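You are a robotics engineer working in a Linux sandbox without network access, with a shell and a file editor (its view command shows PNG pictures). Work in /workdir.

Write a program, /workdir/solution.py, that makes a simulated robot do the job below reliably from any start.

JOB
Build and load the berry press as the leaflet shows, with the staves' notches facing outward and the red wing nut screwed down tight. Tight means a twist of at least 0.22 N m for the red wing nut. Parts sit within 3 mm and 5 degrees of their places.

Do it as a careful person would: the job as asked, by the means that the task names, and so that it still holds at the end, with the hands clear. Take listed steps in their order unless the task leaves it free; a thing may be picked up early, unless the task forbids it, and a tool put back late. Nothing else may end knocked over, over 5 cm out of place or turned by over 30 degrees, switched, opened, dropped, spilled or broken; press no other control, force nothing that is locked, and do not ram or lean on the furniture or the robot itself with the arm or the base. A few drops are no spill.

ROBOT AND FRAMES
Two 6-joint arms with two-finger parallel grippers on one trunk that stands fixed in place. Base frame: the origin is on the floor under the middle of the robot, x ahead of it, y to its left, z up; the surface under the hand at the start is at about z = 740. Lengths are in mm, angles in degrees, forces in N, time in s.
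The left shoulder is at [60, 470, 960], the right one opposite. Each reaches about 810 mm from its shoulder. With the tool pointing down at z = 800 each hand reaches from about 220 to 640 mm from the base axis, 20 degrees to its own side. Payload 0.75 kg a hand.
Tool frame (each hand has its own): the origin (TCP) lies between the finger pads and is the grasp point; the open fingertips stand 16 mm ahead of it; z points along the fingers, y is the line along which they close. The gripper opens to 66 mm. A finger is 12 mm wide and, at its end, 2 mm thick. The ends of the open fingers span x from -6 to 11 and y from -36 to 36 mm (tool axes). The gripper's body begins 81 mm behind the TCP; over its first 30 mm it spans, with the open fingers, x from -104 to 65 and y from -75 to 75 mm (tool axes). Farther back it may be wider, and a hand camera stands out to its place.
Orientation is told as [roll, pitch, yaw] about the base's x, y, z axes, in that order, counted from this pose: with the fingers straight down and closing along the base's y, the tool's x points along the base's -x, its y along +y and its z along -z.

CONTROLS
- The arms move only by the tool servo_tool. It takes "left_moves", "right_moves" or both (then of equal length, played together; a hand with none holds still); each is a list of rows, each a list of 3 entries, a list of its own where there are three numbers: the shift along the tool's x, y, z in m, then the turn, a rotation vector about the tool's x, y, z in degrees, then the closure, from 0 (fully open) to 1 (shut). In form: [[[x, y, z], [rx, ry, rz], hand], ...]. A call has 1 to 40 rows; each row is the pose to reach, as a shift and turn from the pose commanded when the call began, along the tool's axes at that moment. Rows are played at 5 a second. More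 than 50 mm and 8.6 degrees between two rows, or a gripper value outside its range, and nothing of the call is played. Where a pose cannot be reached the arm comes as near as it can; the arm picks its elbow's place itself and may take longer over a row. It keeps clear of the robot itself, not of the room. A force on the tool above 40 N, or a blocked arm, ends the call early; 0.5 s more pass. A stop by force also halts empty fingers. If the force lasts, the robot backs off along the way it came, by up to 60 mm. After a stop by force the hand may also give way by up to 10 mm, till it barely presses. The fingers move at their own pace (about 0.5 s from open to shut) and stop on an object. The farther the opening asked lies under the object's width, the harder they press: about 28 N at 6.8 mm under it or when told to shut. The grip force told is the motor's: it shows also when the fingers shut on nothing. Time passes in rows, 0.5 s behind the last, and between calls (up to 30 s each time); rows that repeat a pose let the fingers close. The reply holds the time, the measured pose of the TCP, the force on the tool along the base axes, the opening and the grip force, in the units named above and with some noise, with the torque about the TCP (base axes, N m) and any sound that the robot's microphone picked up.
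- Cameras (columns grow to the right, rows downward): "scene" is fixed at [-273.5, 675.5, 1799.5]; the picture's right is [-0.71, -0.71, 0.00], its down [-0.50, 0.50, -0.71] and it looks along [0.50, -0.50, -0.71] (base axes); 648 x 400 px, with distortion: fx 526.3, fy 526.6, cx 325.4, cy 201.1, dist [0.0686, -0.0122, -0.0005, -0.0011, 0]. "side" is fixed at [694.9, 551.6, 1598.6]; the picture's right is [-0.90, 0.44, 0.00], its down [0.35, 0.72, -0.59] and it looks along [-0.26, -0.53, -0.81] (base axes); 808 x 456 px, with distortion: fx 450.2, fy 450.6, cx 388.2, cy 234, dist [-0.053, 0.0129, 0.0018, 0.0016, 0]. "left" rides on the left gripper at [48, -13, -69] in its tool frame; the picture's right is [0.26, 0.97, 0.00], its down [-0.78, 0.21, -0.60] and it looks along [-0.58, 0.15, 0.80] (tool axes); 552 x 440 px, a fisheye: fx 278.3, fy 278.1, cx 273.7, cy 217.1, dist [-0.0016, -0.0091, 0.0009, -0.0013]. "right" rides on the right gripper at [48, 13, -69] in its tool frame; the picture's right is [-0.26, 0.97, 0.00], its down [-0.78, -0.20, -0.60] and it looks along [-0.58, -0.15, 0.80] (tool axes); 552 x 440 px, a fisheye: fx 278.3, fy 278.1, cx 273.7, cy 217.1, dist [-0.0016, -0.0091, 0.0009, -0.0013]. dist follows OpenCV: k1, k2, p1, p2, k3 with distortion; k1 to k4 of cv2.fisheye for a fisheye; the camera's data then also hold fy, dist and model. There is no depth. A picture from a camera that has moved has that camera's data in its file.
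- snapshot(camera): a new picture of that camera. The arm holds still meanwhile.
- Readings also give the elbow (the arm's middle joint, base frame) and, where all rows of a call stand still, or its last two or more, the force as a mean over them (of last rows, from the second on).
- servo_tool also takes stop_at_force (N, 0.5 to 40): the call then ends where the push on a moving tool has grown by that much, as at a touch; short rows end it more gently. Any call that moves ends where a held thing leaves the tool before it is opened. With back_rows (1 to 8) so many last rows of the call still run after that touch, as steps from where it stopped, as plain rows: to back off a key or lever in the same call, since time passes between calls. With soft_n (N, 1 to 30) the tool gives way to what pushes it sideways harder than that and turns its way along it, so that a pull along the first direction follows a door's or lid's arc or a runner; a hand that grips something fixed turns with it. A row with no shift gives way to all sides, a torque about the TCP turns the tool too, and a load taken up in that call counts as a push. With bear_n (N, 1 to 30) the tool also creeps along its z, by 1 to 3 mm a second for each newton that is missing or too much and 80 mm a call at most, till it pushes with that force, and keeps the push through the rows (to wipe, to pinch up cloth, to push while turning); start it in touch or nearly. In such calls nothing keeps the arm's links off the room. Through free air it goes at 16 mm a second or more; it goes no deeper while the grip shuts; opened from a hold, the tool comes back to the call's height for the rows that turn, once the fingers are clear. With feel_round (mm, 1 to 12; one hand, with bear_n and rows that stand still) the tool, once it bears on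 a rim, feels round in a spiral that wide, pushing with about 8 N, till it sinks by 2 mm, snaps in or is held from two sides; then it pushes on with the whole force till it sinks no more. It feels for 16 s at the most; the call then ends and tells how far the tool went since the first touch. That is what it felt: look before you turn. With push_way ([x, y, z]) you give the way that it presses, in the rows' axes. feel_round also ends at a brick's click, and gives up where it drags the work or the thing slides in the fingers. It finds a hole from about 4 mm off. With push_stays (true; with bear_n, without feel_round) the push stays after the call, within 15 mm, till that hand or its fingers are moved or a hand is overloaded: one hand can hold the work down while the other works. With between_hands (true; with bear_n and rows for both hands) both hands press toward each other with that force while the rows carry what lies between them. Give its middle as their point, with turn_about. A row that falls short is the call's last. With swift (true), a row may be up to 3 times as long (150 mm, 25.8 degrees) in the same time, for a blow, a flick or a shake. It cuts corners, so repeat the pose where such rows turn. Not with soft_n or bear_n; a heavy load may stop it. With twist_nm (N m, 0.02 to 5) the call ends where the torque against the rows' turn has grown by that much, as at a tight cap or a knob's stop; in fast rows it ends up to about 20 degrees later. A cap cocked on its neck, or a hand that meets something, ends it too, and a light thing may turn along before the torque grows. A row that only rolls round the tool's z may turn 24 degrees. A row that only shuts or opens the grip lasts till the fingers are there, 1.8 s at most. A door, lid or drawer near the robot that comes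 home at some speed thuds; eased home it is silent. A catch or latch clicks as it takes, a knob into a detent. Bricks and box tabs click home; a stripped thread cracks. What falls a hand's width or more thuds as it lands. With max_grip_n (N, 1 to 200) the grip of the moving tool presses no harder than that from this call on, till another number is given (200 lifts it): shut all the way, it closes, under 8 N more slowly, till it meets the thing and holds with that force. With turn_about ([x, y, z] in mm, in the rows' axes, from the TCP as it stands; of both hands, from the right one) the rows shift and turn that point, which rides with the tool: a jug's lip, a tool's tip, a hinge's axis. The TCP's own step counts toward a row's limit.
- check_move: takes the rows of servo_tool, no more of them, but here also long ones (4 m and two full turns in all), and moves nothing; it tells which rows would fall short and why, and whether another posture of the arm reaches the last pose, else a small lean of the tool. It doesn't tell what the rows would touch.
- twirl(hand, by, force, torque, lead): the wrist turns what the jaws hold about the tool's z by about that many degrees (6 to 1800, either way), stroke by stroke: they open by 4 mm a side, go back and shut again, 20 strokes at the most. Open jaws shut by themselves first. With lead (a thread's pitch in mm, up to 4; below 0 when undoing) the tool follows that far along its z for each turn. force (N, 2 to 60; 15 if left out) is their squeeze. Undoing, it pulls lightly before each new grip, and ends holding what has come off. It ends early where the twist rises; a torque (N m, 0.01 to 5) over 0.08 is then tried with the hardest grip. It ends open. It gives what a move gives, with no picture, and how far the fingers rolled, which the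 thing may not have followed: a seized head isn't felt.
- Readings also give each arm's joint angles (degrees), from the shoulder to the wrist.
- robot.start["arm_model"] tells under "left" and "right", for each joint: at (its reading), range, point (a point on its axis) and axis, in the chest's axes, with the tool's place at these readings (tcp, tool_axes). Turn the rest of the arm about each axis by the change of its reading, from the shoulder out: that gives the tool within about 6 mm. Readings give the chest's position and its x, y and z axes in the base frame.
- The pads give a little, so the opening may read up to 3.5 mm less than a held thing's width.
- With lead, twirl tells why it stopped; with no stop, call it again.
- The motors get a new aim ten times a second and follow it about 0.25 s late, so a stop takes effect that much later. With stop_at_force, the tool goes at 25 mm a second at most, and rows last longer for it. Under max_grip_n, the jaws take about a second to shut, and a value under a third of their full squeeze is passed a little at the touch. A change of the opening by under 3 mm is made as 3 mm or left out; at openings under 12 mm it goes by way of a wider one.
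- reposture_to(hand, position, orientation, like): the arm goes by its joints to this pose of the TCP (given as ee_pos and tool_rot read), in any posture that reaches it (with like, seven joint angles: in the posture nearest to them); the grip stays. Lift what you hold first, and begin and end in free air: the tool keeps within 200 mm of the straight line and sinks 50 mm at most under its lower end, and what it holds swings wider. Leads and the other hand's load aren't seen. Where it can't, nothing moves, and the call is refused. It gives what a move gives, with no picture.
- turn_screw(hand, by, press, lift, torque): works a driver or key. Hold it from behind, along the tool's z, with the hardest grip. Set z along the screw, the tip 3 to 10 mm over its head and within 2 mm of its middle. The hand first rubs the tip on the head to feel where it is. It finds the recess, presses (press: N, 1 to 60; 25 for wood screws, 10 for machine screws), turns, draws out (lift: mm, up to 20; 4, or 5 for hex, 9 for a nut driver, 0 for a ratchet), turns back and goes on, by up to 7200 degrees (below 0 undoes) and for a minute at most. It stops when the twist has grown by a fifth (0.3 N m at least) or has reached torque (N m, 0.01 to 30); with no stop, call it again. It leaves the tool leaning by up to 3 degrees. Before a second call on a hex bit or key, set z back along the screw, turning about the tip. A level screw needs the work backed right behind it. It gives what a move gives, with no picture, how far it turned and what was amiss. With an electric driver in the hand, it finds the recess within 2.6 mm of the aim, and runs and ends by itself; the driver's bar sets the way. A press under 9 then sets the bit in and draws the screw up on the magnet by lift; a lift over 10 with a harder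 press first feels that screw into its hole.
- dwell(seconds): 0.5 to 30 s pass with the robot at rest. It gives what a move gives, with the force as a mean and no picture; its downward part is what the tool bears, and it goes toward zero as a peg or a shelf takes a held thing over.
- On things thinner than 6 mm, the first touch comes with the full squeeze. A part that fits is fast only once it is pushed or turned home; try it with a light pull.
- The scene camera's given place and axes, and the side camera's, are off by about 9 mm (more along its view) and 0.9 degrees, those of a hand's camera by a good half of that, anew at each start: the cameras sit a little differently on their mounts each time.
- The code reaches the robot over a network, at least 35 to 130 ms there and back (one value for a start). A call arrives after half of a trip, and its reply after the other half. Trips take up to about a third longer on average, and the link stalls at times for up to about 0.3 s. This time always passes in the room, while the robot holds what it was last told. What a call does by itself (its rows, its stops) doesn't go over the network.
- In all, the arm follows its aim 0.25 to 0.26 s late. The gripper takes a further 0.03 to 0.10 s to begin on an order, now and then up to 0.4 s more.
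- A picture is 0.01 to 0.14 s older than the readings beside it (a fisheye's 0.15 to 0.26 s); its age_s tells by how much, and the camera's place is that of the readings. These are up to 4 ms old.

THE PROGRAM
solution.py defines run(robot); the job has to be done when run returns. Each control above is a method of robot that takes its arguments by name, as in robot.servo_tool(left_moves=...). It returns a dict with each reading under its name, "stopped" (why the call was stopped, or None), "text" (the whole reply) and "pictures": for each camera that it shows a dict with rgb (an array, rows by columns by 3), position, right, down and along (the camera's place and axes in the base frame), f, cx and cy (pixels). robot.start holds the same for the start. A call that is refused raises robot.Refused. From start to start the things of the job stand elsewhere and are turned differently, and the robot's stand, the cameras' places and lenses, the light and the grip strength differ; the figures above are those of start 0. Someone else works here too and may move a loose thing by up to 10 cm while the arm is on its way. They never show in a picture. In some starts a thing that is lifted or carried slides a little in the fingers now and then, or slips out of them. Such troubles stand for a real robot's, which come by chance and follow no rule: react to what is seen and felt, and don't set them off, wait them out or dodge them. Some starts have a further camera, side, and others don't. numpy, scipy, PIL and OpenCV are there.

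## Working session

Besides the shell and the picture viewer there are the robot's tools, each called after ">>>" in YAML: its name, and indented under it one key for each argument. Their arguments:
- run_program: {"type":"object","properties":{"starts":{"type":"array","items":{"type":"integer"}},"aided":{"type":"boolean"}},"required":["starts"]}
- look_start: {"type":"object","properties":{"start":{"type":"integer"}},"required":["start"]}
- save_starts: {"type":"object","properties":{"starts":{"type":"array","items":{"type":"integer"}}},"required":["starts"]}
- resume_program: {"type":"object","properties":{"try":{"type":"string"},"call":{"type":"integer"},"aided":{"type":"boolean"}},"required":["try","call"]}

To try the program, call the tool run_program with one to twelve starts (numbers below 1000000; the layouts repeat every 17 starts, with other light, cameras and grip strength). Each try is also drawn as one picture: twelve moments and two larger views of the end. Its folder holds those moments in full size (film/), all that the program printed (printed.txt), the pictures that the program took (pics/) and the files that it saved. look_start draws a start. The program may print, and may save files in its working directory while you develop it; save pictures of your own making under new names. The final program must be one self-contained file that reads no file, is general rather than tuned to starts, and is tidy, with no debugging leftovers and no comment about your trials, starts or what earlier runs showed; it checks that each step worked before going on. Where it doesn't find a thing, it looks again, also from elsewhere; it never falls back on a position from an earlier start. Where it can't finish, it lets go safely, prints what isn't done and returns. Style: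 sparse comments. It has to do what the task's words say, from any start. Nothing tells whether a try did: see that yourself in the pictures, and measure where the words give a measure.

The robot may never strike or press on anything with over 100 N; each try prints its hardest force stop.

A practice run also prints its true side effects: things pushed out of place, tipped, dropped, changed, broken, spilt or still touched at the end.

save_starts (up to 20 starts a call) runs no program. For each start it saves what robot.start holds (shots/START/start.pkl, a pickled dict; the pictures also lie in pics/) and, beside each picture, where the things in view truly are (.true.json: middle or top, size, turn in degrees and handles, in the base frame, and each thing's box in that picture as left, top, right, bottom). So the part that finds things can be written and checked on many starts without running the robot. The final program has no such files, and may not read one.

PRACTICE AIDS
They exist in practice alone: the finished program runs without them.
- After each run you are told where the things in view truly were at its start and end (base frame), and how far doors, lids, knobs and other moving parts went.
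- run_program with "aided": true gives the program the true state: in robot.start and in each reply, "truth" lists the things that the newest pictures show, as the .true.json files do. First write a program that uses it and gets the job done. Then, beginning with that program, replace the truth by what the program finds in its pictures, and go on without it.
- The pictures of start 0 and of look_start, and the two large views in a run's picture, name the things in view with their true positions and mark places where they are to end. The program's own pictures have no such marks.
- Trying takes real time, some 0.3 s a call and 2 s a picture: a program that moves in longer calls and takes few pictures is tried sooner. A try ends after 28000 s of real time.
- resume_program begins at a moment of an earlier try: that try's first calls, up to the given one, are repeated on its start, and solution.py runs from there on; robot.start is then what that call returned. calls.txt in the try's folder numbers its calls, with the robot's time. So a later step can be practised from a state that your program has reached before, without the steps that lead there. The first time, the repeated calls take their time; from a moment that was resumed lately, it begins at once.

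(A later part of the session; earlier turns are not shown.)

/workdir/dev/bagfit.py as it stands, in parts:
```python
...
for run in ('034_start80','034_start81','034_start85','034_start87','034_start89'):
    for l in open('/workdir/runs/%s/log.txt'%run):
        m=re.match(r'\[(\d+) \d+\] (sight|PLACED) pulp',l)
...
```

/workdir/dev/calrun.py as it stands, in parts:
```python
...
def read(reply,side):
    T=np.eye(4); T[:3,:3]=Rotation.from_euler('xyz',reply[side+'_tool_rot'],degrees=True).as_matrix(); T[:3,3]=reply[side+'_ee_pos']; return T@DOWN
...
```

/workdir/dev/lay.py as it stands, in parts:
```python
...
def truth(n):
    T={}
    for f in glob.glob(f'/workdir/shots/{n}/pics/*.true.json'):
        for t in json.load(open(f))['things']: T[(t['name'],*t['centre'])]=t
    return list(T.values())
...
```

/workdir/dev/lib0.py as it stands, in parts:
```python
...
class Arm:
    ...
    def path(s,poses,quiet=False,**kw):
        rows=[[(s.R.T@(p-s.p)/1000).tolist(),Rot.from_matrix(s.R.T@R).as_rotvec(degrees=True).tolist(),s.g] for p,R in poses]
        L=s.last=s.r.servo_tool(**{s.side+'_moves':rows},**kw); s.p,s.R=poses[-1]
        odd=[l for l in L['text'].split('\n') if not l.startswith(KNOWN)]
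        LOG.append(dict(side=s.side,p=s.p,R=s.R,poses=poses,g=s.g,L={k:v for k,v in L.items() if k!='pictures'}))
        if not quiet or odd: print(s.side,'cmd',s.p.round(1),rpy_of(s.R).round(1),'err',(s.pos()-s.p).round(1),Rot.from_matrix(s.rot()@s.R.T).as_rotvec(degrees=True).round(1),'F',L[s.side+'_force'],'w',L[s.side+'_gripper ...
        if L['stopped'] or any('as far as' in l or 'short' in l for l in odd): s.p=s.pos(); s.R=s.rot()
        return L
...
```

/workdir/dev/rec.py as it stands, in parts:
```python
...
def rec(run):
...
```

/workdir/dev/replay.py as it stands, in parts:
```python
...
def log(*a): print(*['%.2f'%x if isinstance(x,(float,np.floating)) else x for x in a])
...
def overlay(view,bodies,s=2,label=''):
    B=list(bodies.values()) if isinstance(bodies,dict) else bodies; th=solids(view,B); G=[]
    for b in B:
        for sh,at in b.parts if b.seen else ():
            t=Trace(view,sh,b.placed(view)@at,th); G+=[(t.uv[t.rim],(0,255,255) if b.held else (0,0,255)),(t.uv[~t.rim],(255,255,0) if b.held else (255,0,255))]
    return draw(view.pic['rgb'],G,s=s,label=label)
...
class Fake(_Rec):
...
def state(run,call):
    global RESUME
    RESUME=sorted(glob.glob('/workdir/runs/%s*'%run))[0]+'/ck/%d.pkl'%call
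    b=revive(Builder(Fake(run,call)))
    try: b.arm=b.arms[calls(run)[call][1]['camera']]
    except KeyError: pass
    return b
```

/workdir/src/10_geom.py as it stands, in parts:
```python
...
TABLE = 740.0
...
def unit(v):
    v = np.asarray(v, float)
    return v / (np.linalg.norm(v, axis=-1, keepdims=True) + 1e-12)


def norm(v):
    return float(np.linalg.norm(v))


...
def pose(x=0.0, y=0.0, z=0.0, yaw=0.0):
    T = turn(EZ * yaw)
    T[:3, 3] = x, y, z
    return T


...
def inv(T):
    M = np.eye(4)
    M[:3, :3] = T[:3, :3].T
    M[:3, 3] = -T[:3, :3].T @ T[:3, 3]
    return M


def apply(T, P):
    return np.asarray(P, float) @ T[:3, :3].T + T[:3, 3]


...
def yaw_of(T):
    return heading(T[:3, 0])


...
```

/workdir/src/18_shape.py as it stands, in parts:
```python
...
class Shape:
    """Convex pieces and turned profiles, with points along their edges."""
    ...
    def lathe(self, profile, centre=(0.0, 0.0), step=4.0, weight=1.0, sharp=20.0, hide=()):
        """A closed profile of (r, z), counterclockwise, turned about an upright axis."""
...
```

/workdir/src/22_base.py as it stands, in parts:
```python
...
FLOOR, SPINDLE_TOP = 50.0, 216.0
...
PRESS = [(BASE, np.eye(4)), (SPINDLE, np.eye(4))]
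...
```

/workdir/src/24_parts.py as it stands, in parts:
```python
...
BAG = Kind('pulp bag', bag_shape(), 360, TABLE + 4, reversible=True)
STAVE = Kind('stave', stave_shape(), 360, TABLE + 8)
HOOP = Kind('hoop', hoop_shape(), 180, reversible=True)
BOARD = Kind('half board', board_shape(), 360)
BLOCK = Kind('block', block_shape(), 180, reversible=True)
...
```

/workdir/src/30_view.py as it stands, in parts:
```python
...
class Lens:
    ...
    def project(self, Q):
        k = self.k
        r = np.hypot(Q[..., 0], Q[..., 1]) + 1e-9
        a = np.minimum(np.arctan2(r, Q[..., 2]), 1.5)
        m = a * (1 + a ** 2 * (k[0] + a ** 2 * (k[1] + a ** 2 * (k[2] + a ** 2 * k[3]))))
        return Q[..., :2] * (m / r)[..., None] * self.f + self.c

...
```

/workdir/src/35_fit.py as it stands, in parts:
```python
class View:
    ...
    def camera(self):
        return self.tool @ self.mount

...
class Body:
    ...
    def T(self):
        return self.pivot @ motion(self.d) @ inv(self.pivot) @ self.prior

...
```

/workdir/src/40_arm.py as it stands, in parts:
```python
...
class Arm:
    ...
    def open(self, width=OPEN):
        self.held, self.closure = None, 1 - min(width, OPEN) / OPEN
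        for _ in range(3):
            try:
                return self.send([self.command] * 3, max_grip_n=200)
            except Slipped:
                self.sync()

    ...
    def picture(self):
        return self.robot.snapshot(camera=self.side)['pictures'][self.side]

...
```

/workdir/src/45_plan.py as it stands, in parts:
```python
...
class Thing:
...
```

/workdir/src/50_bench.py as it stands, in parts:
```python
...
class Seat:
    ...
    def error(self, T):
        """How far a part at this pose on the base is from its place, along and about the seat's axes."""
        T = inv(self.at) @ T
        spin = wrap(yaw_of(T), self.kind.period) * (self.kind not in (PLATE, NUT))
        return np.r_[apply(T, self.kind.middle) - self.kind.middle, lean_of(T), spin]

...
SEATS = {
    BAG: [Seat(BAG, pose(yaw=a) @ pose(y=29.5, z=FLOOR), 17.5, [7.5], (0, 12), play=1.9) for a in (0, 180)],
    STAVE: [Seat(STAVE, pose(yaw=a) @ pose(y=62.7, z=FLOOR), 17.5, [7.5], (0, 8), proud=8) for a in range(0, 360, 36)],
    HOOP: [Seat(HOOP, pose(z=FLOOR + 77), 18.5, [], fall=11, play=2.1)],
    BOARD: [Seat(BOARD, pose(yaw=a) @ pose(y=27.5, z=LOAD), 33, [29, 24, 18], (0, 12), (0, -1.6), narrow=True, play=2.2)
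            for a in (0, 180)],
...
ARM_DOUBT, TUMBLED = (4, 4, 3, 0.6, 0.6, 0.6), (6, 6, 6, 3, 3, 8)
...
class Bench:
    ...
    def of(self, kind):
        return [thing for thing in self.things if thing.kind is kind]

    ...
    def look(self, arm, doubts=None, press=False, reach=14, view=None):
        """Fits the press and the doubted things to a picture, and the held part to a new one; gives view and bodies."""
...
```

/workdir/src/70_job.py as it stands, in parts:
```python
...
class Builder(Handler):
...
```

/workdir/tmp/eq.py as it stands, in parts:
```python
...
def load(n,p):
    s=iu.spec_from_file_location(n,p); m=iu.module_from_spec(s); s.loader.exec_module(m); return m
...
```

```bash
cd /workdir && python3 - <<'EOF'
import json,glob
f=glob.glob('shots/0/pics/*true.json') or glob.glob('shots/0/*true.json') or glob.glob('pics/**/*true.json',recursive=True)
print(f[:2]); d=json.load(open(f[0])); print(str(d)[:700])
EOF
grep -l "TRUE" runs/*/log.txt | sed 's/runs\///; s/\/log.txt//' | tr '\n' ' '
```

```text
['shots/0/pics/000_side.true.json', 'shots/0/pics/000_scene.true.json']
{'time_s': 0.0, 'things': [{'name': 'press base', 'centre': [372.0, 18.0, 848.0], 'size': [198.0, 233.0, 216.0], 'yaw': -84.0, 'tilt': 0, 'foot_top_z': [740.0, 956.0], 'box': [367, 173, 453, 263]}, {'name': 'oak stave', 'centre': [458.0, 373.0, 795.0], 'size': [29.0, 14.0, 95.0], 'yaw': -63.0, 'tilt': 0, 'foot_top_z': [748.0, 843.0], 'box': [452, 364, 474, 392]}, {'name': 'oak stave', 'centre': [479.0, 334.0, 795.0], 'size': [29.0, 14.0, 95.0], 'yaw': -63.0, 'tilt': 0, 'foot_top_z': [748.0, 843.0], 'box': [433, 351, 453, 378]}, {'name': 'oak stave', 'centre': [499.0, 295.0, 795.0], 'size': [29.0, 14.0, 95.0], 'yaw': -63.0, 'tilt': 0, 'foot_top_z': [748.0, 843.0], 'box': [414, 337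, 432, 365]}
024_start34 024_start35 024_start36 024_start37 024_start38 024_start39 024_start40 024_start41 024_start42 024_start43 025_start44 025_start45 025_start46 025_start47 026_start48 026_start49 026_start50 026_start51 026_start52 026_start53 027_start54 027_start55 027_start56 027_start57 027_start58 027_start59 028_start60 028_start61 028_start62 028_start63 028_start64 028_start65 028_start66 028_start67 030_start68 030_start69 030_start70 030_start71 032_start100 032_start101 032_start103 032_start105 032_start106 032_start108 033_start109 033_start110 033_start111 033_start112 033_start114 035_start105 035_start109 035_start112 035_start114 
```

```bash
cd /workdir && cat dev/rec.py && cat > dev/endstat.py <<'EOF'
import sys,glob,pickle,numpy as np,os
np.set_printoptions(precision=1,suppress=True,linewidth=200)
def w(a,p): return (a+p/2)%p-p/2
for d in sorted(sum([glob.glob('/workdir/runs/%s*'%a) for a in sys.argv[1:]],[])):
    f=open(d+'/rec.pkl','rb'); R=[]
    try:
        while 1:
            r=pickle.load(f)
            if isinstance(r,tuple) and r[2] and r[2].get('truth') and r[2].get('pictures'): R.append((r[2]['call'],r[2]['truth']))
    except EOFError: pass
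    pickle.dump(R,open(d+'/truth.pkl','wb'))
EOF
time python3 dev/endstat.py 027 028 030 032 033; python3 - <<'EOF'
import pickle
R=pickle.load(open('/workdir/runs/033_start109/truth.pkl','rb')); print(len(R)); t=R[-1][1]; t=t.get('things',t) if isinstance(t,dict) else t
for x in t: print(x['name'],x['centre'],x['yaw'],x['tilt'],x['size'])
EOF
```

```text
import pickle,glob,cv2,numpy as np
def rec(run):
    f=open(sorted(glob.glob('/workdir/runs/%s*'%run))[0]+'/rec.pkl','rb'); L=[]
    try:
        while 1: L.append(pickle.load(f))
    except EOFError: pass
    for r in L[1:]:
        for p in ((r[2] or {}).get('pictures') or {}).values(): p['rgb']=cv2.imdecode(p['rgb'],1)
    return L
218
press base [292.0, 37.0, 848.0] -79.0 0 [198.0, 233.0, 216.0]
oak stave [363.0, 50.0, 838.0] 101.0 0 [29.0, 14.0, 95.0]
oak stave [343.0, 85.0, 838.0] 137.0 0 [29.0, 14.0, 95.0]
oak stave [257.0, -7.0, 838.0] -43.0 0 [29.0, 14.0, 95.0]
oak stave [357.0, 12.0, 838.0] 65.0 0 [29.0, 14.0, 95.0]
oak stave [331.0, -17.0, 838.0] 29.0 0 [29.0, 14.0, 95.0]
oak stave [270.0, 94.0, 838.0] -151.0 0 [29.0, 14.0, 95.0]
oak stave [239.0, 27.0, 838.0] -79.0 0 [29.0, 14.0, 95.0]
oak stave [308.0, 101.0, 838.0] 173.0 0 [29.0, 14.0, 95.0]
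oak stave [293.0, -24.0, 838.0] -7.0 0 [29.0, 14.0, 95.0]
oak stave [243.0, 66.0, 838.0] -114.0 0 [29.0, 14.0, 95.0]
green hoop [322.0, 281.0, 748.0] 177.0 0 [184.0, 146.0, 16.0]
pulp bag [404.0, -196.0, 771.0] -131.0 0 [95.0, 38.0, 62.0]
half board [445.0, -362.0, 760.0] 54.0 0 [106.0, 53.0, 40.0]
press block [468.0, -457.0, 758.0] 1.0 180 [24.0, 56.0, 36.0]
pulp bag [308.0, -100.0, 761.0] 60.0 90 [95.0, 38.0, 62.0]
real	0m5.179s
user	0m1.110s
sys	0m1.174s
```

```bash
cd /workdir && python3 dev/endstat.py 025 026 && cat > dev/endstat2.py <<'EOF'
import sys,glob,pickle,numpy as np,os
np.set_printoptions(precision=1,suppress=True,linewidth=200)
def w(a,p): return (a+p/2)%p-p/2
def errs(t):
    t=t.get('things',t) if isinstance(t,dict) else t
    b=[x for x in t if x['name']=='press base']; S=np.array([x['centre'][:2] for x in t if x['name']=='oak stave' and abs(x['centre'][2]-837.5)<1])
    if not b or len(S)<10: return None
    c=S.mean(0); yaw=b[0]['yaw']+np.mean([w(np.degrees(np.arctan2(*(s-c)[::-1]))-90-b[0]['yaw'],36) for s in S]); a=np.radians(yaw); R=np.array([[np.cos(a),np.sin(a)],[-np.sin(a),np.cos(a)]])
    out={}
    for x in t:
        k={'green hoop':(0,0,875),'pulp bag':(0,29.5,821),'half board':(0,27.5,872),'press block':(24,0,884)}.get(x['name'])
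        if k and abs(x['centre'][2]-k[2])<2:
            p=R@(x['centre'][:2]-c); s=min((1,-1),key=lambda s:np.hypot(p[0]-s*k[0],p[1]-s*k[1])); e=p-s*np.array(k[:2])
            out.setdefault(x['name'].split()[-1],[]).append(np.r_[R.T@e,s*e])
    return out
if __name__=='__main__':
    A={}
    for d in sorted(sum([glob.glob('/workdir/runs/%s*'%a) for a in sys.argv[1:]],[])):
        R=pickle.load(open(d+'/truth.pkl','rb')); e=next((e for _,t in R[::-1] for e in [errs(t)] if e),None)
        if e:
            print(os.path.basename(d),*[f'{k} {x[:2]}' for k,v in e.items() for x in v])
            for k,v in e.items(): A.setdefault(k,[]).extend(v)
    for k,v in A.items(): v=np.array(v); print(k,len(v),'mean world/seat',v.mean(0),'sd',v.std(0),'max',np.linalg.norm(v[:,:2],axis=1).max().round(1))
EOF
python3 dev/endstat2.py 027 028 030
```

```text
027_start54 hoop [-0.2  0.9] bag [ 0.3 -0.2] bag [-0.7 -0. ] board [ 1.3 -1.2] block [ 0.6 -0.1]
027_start55 hoop [-1.6  1.6] bag [-0.8  1.6] bag [-0.4  1.6] board [ 1.2 -1.1] block [ 0.2 -1.6]
027_start56 hoop [ 0.1 -0. ] bag [2.7 0.1] bag [-0.5 -0.1] board [-0.5  1.1] block [1.4 1.1]
027_start57 hoop [-0.2  1.8] bag [-1.  2.] bag [-0.4  0.6] board [-0.5  1. ] block [0.9 1.7]
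027_start58 hoop [ 0.1 -0. ] bag [ 0.1 -1.5] bag [ 0.1 -0.5] board [ 0.1 -0.1] block [-0.5 -1.6]
027_start59 hoop [-1.  -0.2] bag [-0.5  1.4] bag [-0.5  1.2] board [ 0.5 -1.5] block [-0.1 -1.2]
028_start60 hoop [0.  0.5] bag [-0.4  1.6] bag [1.4 1.4] board [1.4 0.2] block [ 0.7 -0.6]
028_start61 hoop [ 0.3 -0.6] bag [0.6 0.7] bag [0.  1.1] board [-0.4 -1. ] block [0.3 1.2]
028_start62 hoop [-0.7  1.9] bag [1.7 0.2] bag [-1.1  0.6] board [-1.3  0.1] block [ 0.4 -1.2]
028_start63 hoop [-1.3  0.3] bag [1.1 0.4] bag [ 0.3 -0.8] board [ 0.3 -2.6] block [-2.  -1.8]
028_start64 hoop [-2.   0.4] bag [ 0.4 -0.1] bag [ 1.6 -0.1] board [-0.6 -0.1] block [0.  0.1]
028_start66 hoop [-0.5  1.8] bag [-1.8 -0.7] bag [-0.2 -0.7] board [0.2 1. ]
028_start67 hoop [0.3 2. ] bag [-1.2  0.1] bag [ 0.8 -0.1] board [ 0.8 -0.9] block [ 0.6 -0. ]
hoop 13 mean world/seat [-0.5  0.8 -0.6 -0.3] sd [0.7 0.9 1.2 0.6] max 2.3
bag 26 mean world/seat [ 0.1  0.4 -0.  -0.3] sd [1.  0.9 1.  0.9] max 2.7
board 13 mean world/seat [ 0.2 -0.4  0.2  0.1] sd [0.8 1.1 1.1 0.8] max 2.6
block 12 mean world/seat [ 0.2 -0.3  0.2 -0.1] sd [0.8 1.1 1.2 0.8] max 2.6
```

```bash
cd /workdir && cat dev/tools.py | head -30 && cat > dev/bias.py <<'EOF'
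from replay import *
import re
from endstat2 import w
def axis(t):
    b=[x for x in t if x['name']=='press base']; S=np.array([x['centre'][:2] for x in t if x['name']=='oak stave' and abs(x['centre'][2]-837.5)<1])
    if not b or len(S)<10: return None
    c=S.mean(0); return b[0]['centre'],c,b[0]['yaw']+np.mean([w(np.degrees(np.arctan2(*(s-c)[::-1]))-90-b[0]['yaw'],36) for s in S])
cases=[]
for d in sorted(sum([glob.glob('/workdir/runs/%s*'%a) for a in ('026','027','028','030')],[])):
    run=os.path.basename(d); R=dict(pickle.load(open(d+'/truth.pkl','rb'))); ax=next((a for t in list(R.values())[::-1] for a in [axis(t)] if a),None)
    if not ax: continue
    for l in open(d+'/log.txt'):
        m=re.match(r'\[(\d+) \d+\] seated (pulp bag|hoop|half board|block)',l)
        if not m or int(m[1]) not in R: continue
        c=int(m[1]); t=R[c]; b0=[x for x in t if x['name']=='press base']
        if not b0 or b0[0]['centre']!=ax[0]: continue
        try: b=state(run,c)
        except Exception as e: print(run,c,'no',e); continue
        kind={'pulp bag':BAG,'hoop':HOOP,'half board':BOARD,'block':BLOCK}[m[2]]
        if kind is HOOP:
            for th in b.of(HOOP): th.T[2,3]=TABLE+SEATS[HOOP][0].at[2,3]
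        B=pose(*ax[1],TABLE,yaw_of(b.base)+w(ax[2]-yaw_of(b.base),36)); truth={}
        for i,th in enumerate(b.things):
            if th.kind is kind and th.seat:
                p=apply(th.T,kind.middle); x=[x for x in t if x['name'].split()[-1]==kind.name.split()[-1] and norm(x['centre']-p)<12 and x['tilt'] in(0,180)]
                if x: truth[i]=apply(inv(B),x[0]['centre'])
        if truth:
            a=b.arm; cases.append(dict(run=run,call=c,kind=m[2],truth=truth,pic=a.picture(),side=a.side,q=a.q,offset=a.offset,mount=a.mount,white=a.white,width=a.width,base=b.base,
              things=[(list(SEATS).index(t.kind),t.T,SEATS[t.kind].index(t.seat) if t.seat else None) for t in b.things]))
    print(run,len(cases),end='; ',flush=True)
pickle.dump(cases,open('/workdir/tmp/cases.pkl','wb'))
EOF
cd dev && time python3 bias.py 2>&1 | tail -5
```

```text
import sys,os,json,pickle,glob,numpy as np,cv2
np.set_printoptions(precision=2,suppress=True,linewidth=170)
def source(upto='99'):
    return ''.join(open(f).read() for f in sorted(glob.glob('/workdir/src/*.py')) if os.path.basename(f)[:2]<=upto)
def use(g,upto='99'):
    for f in sorted(glob.glob('/workdir/src/*.py')):
        if os.path.basename(f)[:2]<=upto: exec(compile(open(f).read(),f,'exec'),g)
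def load(path):
    d=json.load(open(path[:-4]+'.json')); d['rgb']=cv2.imread(path)[:,:,::-1].copy()
    for k in('position','right','down','along','dist'): d[k]=np.array(d[k],float)
    return d
def draw(rgb,groups,s=2,gamma=.7,crop=None,flip=True,label=''):
    a=cv2.resize((255*(rgb[:,:,::-1]/255.)**gamma).astype(np.uint8),None,fx=s,fy=s,interpolation=cv2.INTER_CUBIC)
    for uv,col in groups:
        for u in uv: cv2.circle(a,tuple((((u+.5)*s-.5)*16).astype(int).tolist()),int(16*max(.8,s*.35)),col,-1,cv2.LINE_AA,4)
    if crop is not None: a=a[int(crop[1]*s):int(crop[3]*s),int(crop[0]*s):int(crop[2]*s)]
    a=a[::-1,::-1].copy() if flip else a.copy()
    cv2.putText(a,label,(4,14),0,0.5,(0,255,255),1); return a
def grid(L,cols,out='/workdir/tmp/a.png'):
    h=max(a.shape[0] for a in L);w=max(a.shape[1] for a in L)
    L=[np.pad(a,((0,h-a.shape[0]),(0,w-a.shape[1]),(0,0))) for a in L]
    while len(L)%cols: L.append(L[0]*0)
    cv2.imwrite(out,np.vstack([np.hstack(L[i:i+cols]) for i in range(0,len(L),cols)]))
026_start48 8; 026_start49 17; 026_start50 27; 026_start51 27; 026_start52 27; 026_start53 30; 027_start54 38; 027_start55 48; 027_start56 58; 027_start57 69; 027_start58 78; 027_start59 87; 028_start60 95; 028_start61 95; 028_start62 103; 028_start63 112; 028_start64 122; 028_start66 128; 028_start67 138; 030_start69 138; 030_start71 138; 
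real	0m24.541s
user	0m17.581s
sys	0m1.005s
```

```bash
cd /workdir && cat > dev/bias2.py <<'EOF'
from replay import *
from multiprocessing import Pool
cases=pickle.load(open('/workdir/tmp/cases.pkl','rb'))
def log(*a): pass
def show(*a): pass
def setup(c):
    b=Builder(Fake('x',0)); a=b.arms[c['side']]; a.q,a.offset,a.mount,a.white,a.width=c['q'],c['offset'],c['mount'],c['white'],c['width']; b.base=c['base']
    for k,T,s in c['things']:
        t=Thing(list(SEATS)[k],T); t.seat=None if s is None else SEATS[t.kind][s]; b.things.append(t)
    return b,a
def base_v(b,a,pic,kind,extra=lambda b:{},reach=12):
    mates=[t for t in b.of(kind) if t.seat]
    for t in mates: t.T=pose(*t.T[:2,3],TABLE+t.seat.at[2,3],yaw_of(t.T))
    view,bodies=b.look(a,extra(b)|{t:(2,2,0,0,0,3) for t in mates},True,reach,a.view(pic))
    return view,bodies
def spindle(k):
    s=Shape('steel').lathe([(0, 57), (6.9, 57), (6.9, SPINDLE_TOP - 4), (3.9, SPINDLE_TOP), (0, SPINDLE_TOP)],hide=(1,),weight=k); PRESS[1]=(s,np.eye(4))
def one(args):
    global ARM_DOUBT
    name,i=args; c=cases[i]; b,a=setup(c); kind={'pulp bag':BAG,'hoop':HOOP,'half board':BOARD,'block':BLOCK}[c['kind']]
    spindle(1); ARM_DOUBT=(4,4,3,.6,.6,.6); extra=lambda b:{}
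    for v in name.split('+'):
        if v[0]=='s': spindle(float(v[1:]))
        if v[0]=='r': r=float(v[1:]); ARM_DOUBT=(4,4,3,r,r,r)
        if v[0]=='o': extra=lambda b:{t:(0.7,0.7,0.5,0.7,0.7,1) for t in b.things if t.seat}
    view,bodies=base_v(b,a,c['pic'],kind,extra); out=[]
    for j,tr in c['truth'].items():
        t=b.things[j]
        if bodies[t].score<.4: continue
        e=b.base[:2,:2]@(apply(inv(b.base)@bodies[t].T,kind.middle)-tr)[:2]; u=unit((apply(t.T,kind.middle)-view.camera[:3,3])[:2])
        out.append((i,j,*e,e@u,np.cross(np.r_[u,0],np.r_[e,0])[2],*(t.seat.at[:2,:2].T@b.base[:2,:2].T@e),bodies[t].score))
    return out
def report(name,R):
    for k in ('pulp bag','hoop','half board','block'):
        v=np.array([r[2:] for r in R if cases[r[0]]['kind']==k]); print('%-10s %-10s n %d'%(name,k,len(v)),'mean',v.mean(0),'sd',v.std(0)[:4],'rms %.2f max %.1f'%(np.sqrt((v[:,:2]**2).sum(1).mean()),np.linalg.norm(v[:,:2],axis=1).max()))
if __name__=='__main__':
    cv2.setNumThreads(1)
    for name in sys.argv[1:]:
        with Pool(2) as p: R=sum(p.map(one,[(name,i) for i in range(len(cases))]),[])
        report(name,R); pickle.dump(R,open('/workdir/tmp/R_%s.pkl'%name,'wb'))
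EOF
cd dev && export OMP_NUM_THREADS=1 OPENBLAS_NUM_THREADS=1 && time python3 bias2.py x s4 r0.2 r2 o s4+r2
```

```text
x          pulp bag   n 80 mean [ 0.3  0.   0.2  0.  -0.1  0.6  0.7] sd [0.7 0.6 0.7 0.6] rms 0.94 max 2.7
x          hoop       n 29 mean [ 0.2 -0.5  0.4  0.   0.3  0.2  0.5] sd [0.7 0.5 0.8 0.4] rms 0.99 max 2.1
x          half board n 29 mean [-0.2 -0.  -0.2  0.   0.1 -0.3  0.7] sd [0.5 0.3 0.4 0.4] rms 0.60 max 1.2
x          block      n 29 mean [ 0.2  0.  -0.   0.1 -0.1  0.2  0.7] sd [0.4 0.7 0.7 0.6] rms 0.88 max 1.7
s4         pulp bag   n 80 mean [ 0.2  0.1  0.2  0.  -0.1  0.5  0.7] sd [0.7 0.6 0.7 0.5] rms 0.93 max 2.7
s4         hoop       n 29 mean [ 0.2 -0.7  0.5 -0.   0.3  0.2  0.5] sd [0.8 0.7 1.  0.5] rms 1.25 max 2.9
s4         half board n 29 mean [-0.2  0.1 -0.1  0.1  0.2 -0.4  0.7] sd [0.6 0.5 0.6 0.4] rms 0.75 max 2.1
s4         block      n 29 mean [ 0.2  0.   0.1  0.1 -0.1  0.2  0.7] sd [0.4 0.7 0.7 0.6] rms 0.88 max 1.7
r0.2       pulp bag   n 80 mean [ 0.3  0.   0.2  0.  -0.1  0.6  0.7] sd [0.7 0.6 0.7 0.6] rms 0.94 max 2.7
r0.2       hoop       n 29 mean [ 0.2 -0.5  0.4  0.   0.3  0.2  0.5] sd [0.7 0.5 0.8 0.4] rms 0.99 max 2.1
r0.2       half board n 29 mean [-0.2 -0.  -0.2  0.   0.1 -0.3  0.7] sd [0.5 0.3 0.4 0.4] rms 0.60 max 1.2
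r0.2       block      n 29 mean [ 0.2  0.  -0.   0.1 -0.1  0.2  0.7] sd [0.4 0.7 0.7 0.6] rms 0.88 max 1.7
r2         pulp bag   n 80 mean [ 0.3  0.   0.2  0.  -0.1  0.6  0.7] sd [0.7 0.6 0.7 0.6] rms 0.94 max 2.7
r2         hoop       n 29 mean [ 0.2 -0.5  0.4  0.   0.3  0.2  0.5] sd [0.7 0.5 0.8 0.4] rms 0.99 max 2.1
r2         half board n 29 mean [-0.2 -0.  -0.2  0.   0.1 -0.3  0.7] sd [0.5 0.3 0.4 0.4] rms 0.60 max 1.2
r2         block      n 29 mean [ 0.2  0.  -0.   0.1 -0.1  0.2  0.7] sd [0.4 0.7 0.7 0.6] rms 0.88 max 1.7
o          pulp bag   n 80 mean [ 0.3  0.   0.2  0.  -0.1  0.6  0.7] sd [0.7 0.6 0.7 0.6] rms 0.94 max 2.7
o          hoop       n 29 mean [-0.2 -0.  -0.1 -0.1 -0.  -0.   0.5] sd [0.5 0.4 0.4 0.5] rms 0.66 max 1.2
o          half board n 29 mean [ 0.1 -0.1  0.2 -0.1  0.2  0.   0.7] sd [0.6 0.6 0.6 0.5] rms 0.82 max 2.4
o          block      n 29 mean [ 0.3 -0.   0.4  0.2  0.3  0.2  0.6] sd [0.5 0.7 0.6 0.6] rms 0.94 max 2.0
s4+r2      pulp bag   n 80 mean [ 0.2  0.1  0.2  0.  -0.1  0.5  0.7] sd [0.7 0.6 0.7 0.5] rms 0.93 max 2.7
s4+r2      hoop       n 29 mean [ 0.2 -0.7  0.5 -0.   0.3  0.2  0.5] sd [0.8 0.7 1.  0.5] rms 1.25 max 2.9
s4+r2      half board n 29 mean [-0.2  0.1 -0.1  0.1  0.2 -0.4  0.7] sd [0.6 0.5 0.6 0.4] rms 0.75 max 2.1
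s4+r2      block      n 29 mean [ 0.2  0.   0.1  0.1 -0.1  0.2  0.7] sd [0.4 0.7 0.7 0.6] rms 0.88 max 1.7
real	1m42.086s
user	2m34.681s
sys	0m7.340s
```

```bash
cd /workdir/dev && sed -i 's/^from replay import \*/from replay import *\nimport replay/; s/    spindle(1); ARM_DOUBT=(4,4,3,.6,.6,.6)/    replay.log=log; replay.show=show; spindle(1); replay.ARM_DOUBT=(4,4,3,.6,.6,.6)/; s/ARM_DOUBT=(4,4,3,r,r,r)/replay.ARM_DOUBT=(4,4,3,r,r,r)/' bias2.py && python3 - <<'EOF'
s=open('bias2.py').read()
s=s.replace("""        if v[0]=='o':""","""        if v[0]=='t': extra=lambda b:{t:(0.3,0.7,0.3,1,0.5,0.5) for t in b.of(STAVE) if t.seat}
        if v[0]=='u': extra=lambda b:{t:(0.3,0.3,0.3,.5,0.3,0.5) for t in b.of(STAVE) if t.seat}
        if v[0]=='o':""")
open('bias2.py','w').write(s)
EOF
export OMP_NUM_THREADS=1 OPENBLAS_NUM_THREADS=1 && time python3 bias2.py s0.3 r0.3 r2 t u t+s0.3 o+s0.3 | cut -c1-120
```

```text
s0.3       pulp bag   n 80 mean [ 0.3  0.   0.1  0.  -0.1  0.6  0.7] sd [0.7 0.6 0.7 0.6] rms 0.94 max 2.7
s0.3       hoop       n 29 mean [ 0.2 -0.4  0.3  0.   0.3  0.2  0.5] sd [0.6 0.5 0.8 0.4] rms 0.94 max 2.1
s0.3       half board n 29 mean [-0.2 -0.1 -0.2 -0.   0.1 -0.2  0.7] sd [0.5 0.4 0.5 0.5] rms 0.68 max 1.4
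s0.3       block      n 29 mean [ 0.2  0.  -0.2  0.1 -0.1  0.3  0.7] sd [0.5 0.8 0.7 0.6] rms 0.93 max 1.8
r0.3       pulp bag   n 80 mean [ 0.3  0.   0.2  0.  -0.1  0.5  0.7] sd [0.7 0.5 0.7 0.5] rms 0.93 max 2.7
r0.3       hoop       n 29 mean [ 0.2 -0.4  0.3  0.   0.3  0.2  0.5] sd [0.6 0.5 0.7 0.4] rms 0.91 max 1.9
r0.3       half board n 29 mean [-0.2 -0.1 -0.2 -0.   0.2 -0.2  0.7] sd [0.5 0.4 0.5 0.4] rms 0.67 max 1.3
r0.3       block      n 29 mean [ 0.2  0.1 -0.1  0.1 -0.   0.2  0.7] sd [0.5 0.7 0.6 0.6] rms 0.87 max 1.6
r2         pulp bag   n 80 mean [ 0.3  0.   0.2  0.  -0.1  0.6  0.7] sd [0.7 0.6 0.7 0.6] rms 0.93 max 2.6
r2         hoop       n 29 mean [ 0.2 -0.5  0.4  0.   0.3  0.2  0.5] sd [0.7 0.6 0.9 0.4] rms 1.07 max 2.2
r2         half board n 29 mean [-0.2 -0.1 -0.1  0.   0.1 -0.3  0.7] sd [0.6 0.4 0.6 0.4] rms 0.70 max 1.6
r2         block      n 29 mean [ 0.2  0.   0.   0.1 -0.1  0.3  0.7] sd [0.4 0.8 0.7 0.6] rms 0.91 max 1.7
t          pulp bag   n 80 mean [ 0.3  0.   0.2  0.  -0.1  0.6  0.7] sd [0.7 0.6 0.7 0.6] rms 0.94 max 2.7
t          hoop       n 29 mean [-0.3 -0.1 -0.1 -0.1  0.  -0.1  0.5] sd [0.5 0.4 0.5 0.5] rms 0.70 max 1.4
t          half board n 29 mean [-0.2  0.1  0.1  0.1  0.  -0.1  0.7] sd [0.5 0.4 0.5 0.4] rms 0.69 max 1.4
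t          block      n 29 mean [0.2 0.1 0.3 0.2 0.  0.2 0.6] sd [0.4 0.8 0.7 0.6] rms 0.94 max 2.3
u          pulp bag   n 80 mean [ 0.3  0.   0.2  0.  -0.1  0.6  0.7] sd [0.7 0.6 0.7 0.6] rms 0.94 max 2.7
u          hoop       n 29 mean [-0.2 -0.2 -0.1 -0.1  0.1 -0.1  0.5] sd [0.4 0.5 0.5 0.5] rms 0.74 max 1.6
u          half board n 29 mean [-0.   0.   0.1 -0.   0.1 -0.   0.7] sd [0.5 0.5 0.5 0.5] rms 0.70 max 1.3
u          block      n 29 mean [0.3 0.  0.2 0.1 0.1 0.2 0.6] sd [0.5 0.8 0.8 0.6] rms 0.98 max 2.5
t+s0.3     pulp bag   n 80 mean [ 0.3  0.   0.1  0.  -0.1  0.6  0.7] sd [0.7 0.6 0.7 0.6] rms 0.94 max 2.7
t+s0.3     hoop       n 29 mean [-0.3 -0.1 -0.1 -0.1 -0.  -0.1  0.5] sd [0.5 0.4 0.5 0.5] rms 0.70 max 1.3
t+s0.3     half board n 29 mean [-0.2  0.1  0.1  0.1  0.  -0.1  0.7] sd [0.5 0.5 0.5 0.5] rms 0.72 max 1.4
t+s0.3     block      n 29 mean [ 0.2  0.2  0.3  0.2 -0.   0.2  0.6] sd [0.4 0.8 0.7 0.6] rms 0.94 max 2.4
o+s0.3     pulp bag   n 80 mean [ 0.3  0.   0.1  0.  -0.1  0.6  0.7] sd [0.7 0.6 0.7 0.6] rms 0.94 max 2.7
o+s0.3     hoop       n 29 mean [-0.2  0.  -0.1 -0.1 -0.  -0.   0.5] sd [0.5 0.4 0.4 0.5] rms 0.65 max 1.1
o+s0.3     half board n 29 mean [ 0.1 -0.1  0.2 -0.1  0.2  0.1  0.7] sd [0.6 0.6 0.6 0.6] rms 0.86 max 2.4
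o+s0.3     block      n 29 mean [ 0.3 -0.   0.3  0.2  0.3  0.2  0.6] sd [0.5 0.7 0.6 0.6] rms 0.96 max 2.1
real	1m55.022s
user	3m32.006s
sys	0m2.350s
```

```bash
cd /workdir/dev && cat > bias3.py <<'EOF'
from bias2 import *
R=pickle.load(open('/workdir/tmp/R_x.pkl','rb')); k=sys.argv[1]
R=sorted([r for r in R if cases[r[0]]['kind']==k],key=lambda r:-np.hypot(r[2],r[3])); L=[]
for r in R[:int(sys.argv[2])]:
    c=cases[r[0]]; b,a=setup(c); kind={'pulp bag':BAG,'hoop':HOOP,'half board':BOARD,'block':BLOCK}[k]
    view,bodies=base_v(b,a,c['pic'],kind); t=b.things[r[1]]; print(c['run'],c['call'],np.array(r[2:]),t.seat.error(inv(b.base)@bodies[t].T))
    im=overlay(view,bodies,3); u=view.project(apply(t.T,kind.middle)); u=((view.lens.size-u)*3).astype(int); im=np.pad(im,((250,250),(250,250),(0,0)))
    L.append(im[u[1]+50:u[1]+450,u[0]+40:u[0]+460])
out(L,3)
EOF
python3 bias3.py block 6
```

```text
028_start67 521 [ 0.2  1.7 -0.5 -1.6 -1.6  0.3  0.7] [-3.6 -0.1  0.   0.   1. ]
027_start57 731 [-1.2 -1.1 -1.5  0.5  1.4 -0.8  0.7] [-0.5 -0.4  0.   0.   0.3]
028_start62 683 [ 0.2  1.4 -1.3  0.5 -1.4  0.3  0.7] [-0.2  0.6 -0.   0.   0. ]
028_start67 565 [ 1.1 -0.8  1.1  0.8  0.9  1.   0.5] [0.9 0.6 0.  0.  0.3]
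026_start50 841 [ 0.3  1.2 -0.5 -1.2 -1.2  0.3  0.7] [-2.7  0.2  0.   0.   0.2]
027_start57 704 [-0.8 -0.9 -1.2  0.3  1.1 -0.4  0.8] [-0.8 -0.1  0.   0.  -0.1]
```

View /workdir/tmp/a.png

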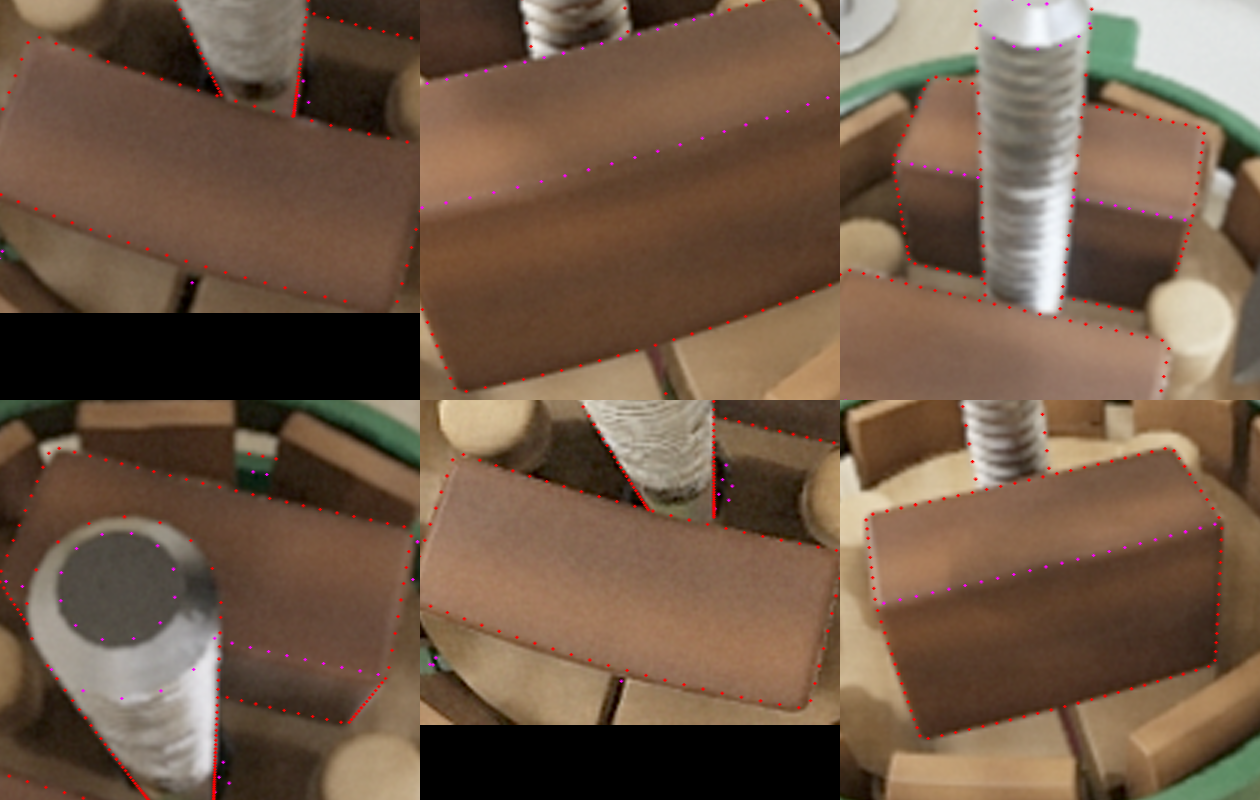

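```bash
cd /workdir/dev && sed -i 's/overlay(view,bodies,3)/overlay(view,bodies,2)/; s/-u)\*3)/-u)*2)/' bias3.py && python3 bias3.py 'pulp bag' 6
```

```text
027_start57 182 [-0.5 -2.7 -2.6 -0.6 -2.7 -0.4  0.6] [ 0.5 -0.6 -0.   0.  -6.1]
026_start53 100 [-0.1  2.2 -2.1 -0.3  2.2 -0.2  0.7] [-0.4 -1.5  0.   0.   0. ]
027_start58 238 [ 1.6  0.5  1.7  0.2 -0.2  1.7  0.8] [1.3 1.3 0.  0.  0.3]
028_start66 145 [ 1.6  0.3  1.6 -0.1 -0.5  1.5  0.7] [ 0.5 -0.4 -0.   0.   1.4]
027_start58 179 [ 1.4  0.3  0.8  1.2 -0.   1.5  0.7] [1.4 1.1 0.  0.  1. ]
027_start57 259 [ 1.4  0.5  1.4  0.2 -0.9  1.1  0.8] [-1.3  0.4 -0.   0.   2.9]
```

View /workdir/tmp/a.png

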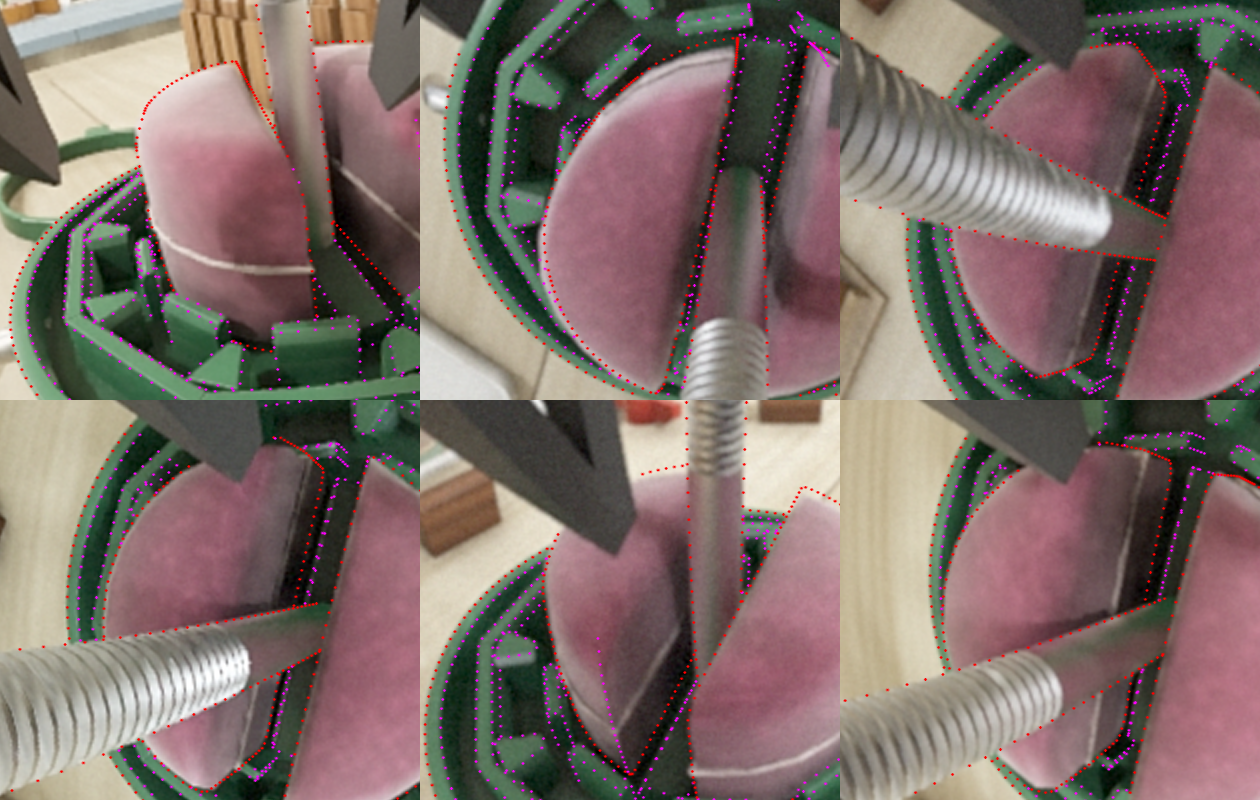

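```bash
cd /workdir && awk -F'[][ ]' '$2>=585 && $2<=740' runs/036_start98/log.txt | grep -v "  fit\|settled\|arrived" | sed 's/  */ /g' | cut -c1-170
```

```text
[586 929] sunk to -2 [-2.5 -3.5 -4.1 -0.5 0.5 0. ] [ -7.3 -11.7 10. ]
[587 930] sunk to -2 [ 1.4 -7.3 -1.2 -0.8 0.2 0. ] [-7.3 -9.8 10.4]
[591 936] plan block 1 cost 1.7 11 [65]
[591 936] move left 0 lean 0 [303.9 40. 740. ] [414.9 166.2 865.7] True
[594 945] sight block score 0.85 merit 0.65 [ 2.9 -3. 0. -0. -0. 0.2] [-0. -1.9 -1.9 -0.2 -0.1 0. ]
[598 951] gripped 55.00 56 26.50 [-0.8 1.2 -0.5 0. -0.1 -0.1]
[600 955] SOUND ['heard: thud']
[600 955] STOPPED stopped in row 6 (left hand): the held thing left the tool; the commanded pose is now the measured one
[600 955] RECOVER block held dropped [329.8 52.2 932.4] 0.00
[604 962] LOST block [328. 54.8 740. ]
[606 963] search (0.35, array([259.6, 120.1, 740. , 95. ]))
[610 968] search (0.38, array([262. , 120. , 740. , 95.1])) (0.28, array([257.3, 113.1, 740. , 109.7])) (0.23, array([261.5, 118. , 740. , 113.7]))
[620 982] study block [262. 120. 740.] 5 0.80 0.49 635.44 [258.8 111.4 754.5] lean 90 
[620 982] RIGHT block cost 6.3 9423
[620 982] move left 2039 lean 45 [260.4 93.5 754.4] [283.9 120. 775.1] False
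[622 1006] sight block score 0.73 merit 0.36 [ 0.6 -0.1 -2.1 -0.3 0.4 -0.4] [-0.2 -0.2 0.5 0. 0. 0. ]
[627 1013] gripped 55.00 56 26.90 [-0.4 -1. -1.7 -0. -0.2 -0.1]
[631 1022] grip 0.79 0.80 [-0.1 -0. 0.3 0. -0.8 -0.7]
[635 1027] sunk to -2 [ 1.2 -0.6 -2. -1.1 -0.1 -0.8] [-6.4 14.1 12.7]
[636 1028] sunk to -2 [ 1.2 -0.3 -1.9 -1.3 0.1 -0.9] [-5.2 11.6 15.5]
[640 1033] plan block 1 cost 3.8 11 [33]
[640 1033] move left 1 lean 12 [283.9 120. 740. ] [414.9 166.2 865.7] True
[642 1036] sight block score 0.81 merit 0.63 [ 0.8 0.8 0. -0. 0. 0.8] [ 0.4 -0.4 -2.2 0.8 0.1 -0. ]
[647 1043] gripped 55.00 56 26.60 [-0.1 0.9 1.1 0.9 0. -0.1]
[650 1049] grip 0.73 0.76 [ 2. -0.2 -2.5 0.4 -12.3 -0.3]
[650 1049] aim 0.59 [-0.4 0.3 -0.6 0.1 0.2 -0.1]
[650 1049] SNAGGED (9.540800610455674, 13.208797617356838)
[653 1055] grip 0.73 0.62 [-0.1 -0. 0. 0. 0.1 0.1]
[655 1058] sunk to -2 [-0.2 -0.5 -1.6 0. 0.3 -0.1] [-1.2 -1. 10.8]
[656 1058] SHORT ["left hand out of reach, approached as far as the arm can: row 2 (row 2: the arm would meet the robot's body; short by 3.0 mm and 0.0 degrees)"]
[657 1059] RECOVER block held [301. 117. 777.1] 55.00
[661 1064] grip 0.76 0.60 [-0.1 -0. 0.2 0. -0.2 0.1]
[664 1068] sunk to -2 [-0.2 -0.1 -1.6 0.2 0.2 0.2] [-3.9 7.6 9.3]
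[665 1069] sunk to -2 [-0.3 -0.1 -1.5 0.1 0.3 0.1] [-2.7 4.6 11.7]
[669 1074] plan block 1 cost 5.5 11 [13]
[669 1074] move left 1 lean 12 [303.9 120. 740. ] [414.9 166.2 865.7] True
[671 1076] sight block score 0.82 merit 0.66 [-5.2 0.1 0. -0. 0. -0. ] [-1.7 -1.6 -2.1 -0.4 0.4 0. ]
[674 1081] gripped 55.00 56 27.00 [ 0.3 -0.1 -1.1 0.3 0. -0.2]
[676 1085] SOUND ['heard: thud']
[676 1085] STOPPED stopped in row 6 (left hand): the held thing left the tool; the commanded pose is now the measured one
[676 1085] RECOVER block held dropped [313.6 119. 921.5] 0.00
[680 1092] LOST block [316.8 122.4 740. ]
[682 1095] search (0.23, array([277.2, 158.7, 740. , -0.2])) (0.22, array([224.8, 62.7, 740. , 1.1])) (0.21, array([224.8, 62.6, 740. , 1.1]))
[686 1099] search (0.42, array([275.2, 158.2, 740. , 5.8])) (0.26, array([277.7, 161.3, 740. , 30.1]))
[696 1113] study block [275.2 158.2 740. ] 5 0.78 0.51 651.30 [277.1 154.9 752.9] lean 88 
[696 1113] RIGHT block cost 13.0 12245
[696 1113] move left 2006 lean 2 [259.7 150.4 752.2] [496.6 527.3 751.1] False
[699 1150] sight block score 0.76 merit 0.45 [ 1.1 0.9 0.7 0.4 -0.2 0.8] [-0.5 -0.3 -0.2 -0. 0. -0. ]
[705 1158] gripped 55.00 56 26.20 [ 0.3 0.1 -1.4 0.2 -0. -0.1]
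[708 1166] grip 0.83 0.84 [ 1. -0.2 -0.1 0.1 0.5 0.1]
[710 1169] sunk to -2 [-1.4 0.6 -1.2 0.2 0.4 -0.1] [-2.1 -0.2 9. ]
[714 1174] RIGHT block cost 6.5 3064
[714 1174] move left 2051 lean 45 [496.6 527.3 751.1] [483.9 540. 739.1] False
[716 1182] sight block score 0.83 merit 0.61 [ 0.2 -0.9 0.5 0.7 -0.1 -1.8] [-0.2 -0.3 -0.1 0. -0. 0. ]
[721 1189] gripped 55.00 56 27.40 [ 0.8 -0.9 -2.1 0.3 -0. -0.1]
[725 1198] grip 0.71 0.77 [ 0.7 -0.1 1.1 -1.2 -1.1 0.4]
[727 1201] sunk to -2 [-1.6 -0.3 -1.5 0.1 0.2 0.1] [-9.7 -4. 14.6]
[728 1202] sunk to -2 [-2.3 -0. -1.5 0.2 0.3 -0. ] [-9.6 -3.5 16.9]
[732 1207] plan block 1 cost 4.3 11 [43]
[732 1207] move left 2 lean 12 [483.9 540. 740. ] [414.9 166.2 865.7] True
[735 1214] sight block score 0.84 merit 0.72 [ 0.1 1.1 0. 0. -0. -0.2] [-0.4 -0.3 -0.6 0.1 0.2 0. ]
[739 1220] gripped 55.00 56 27.30 [ 1.7 0. 1.8 0.1 -0.4 -0.3]
```

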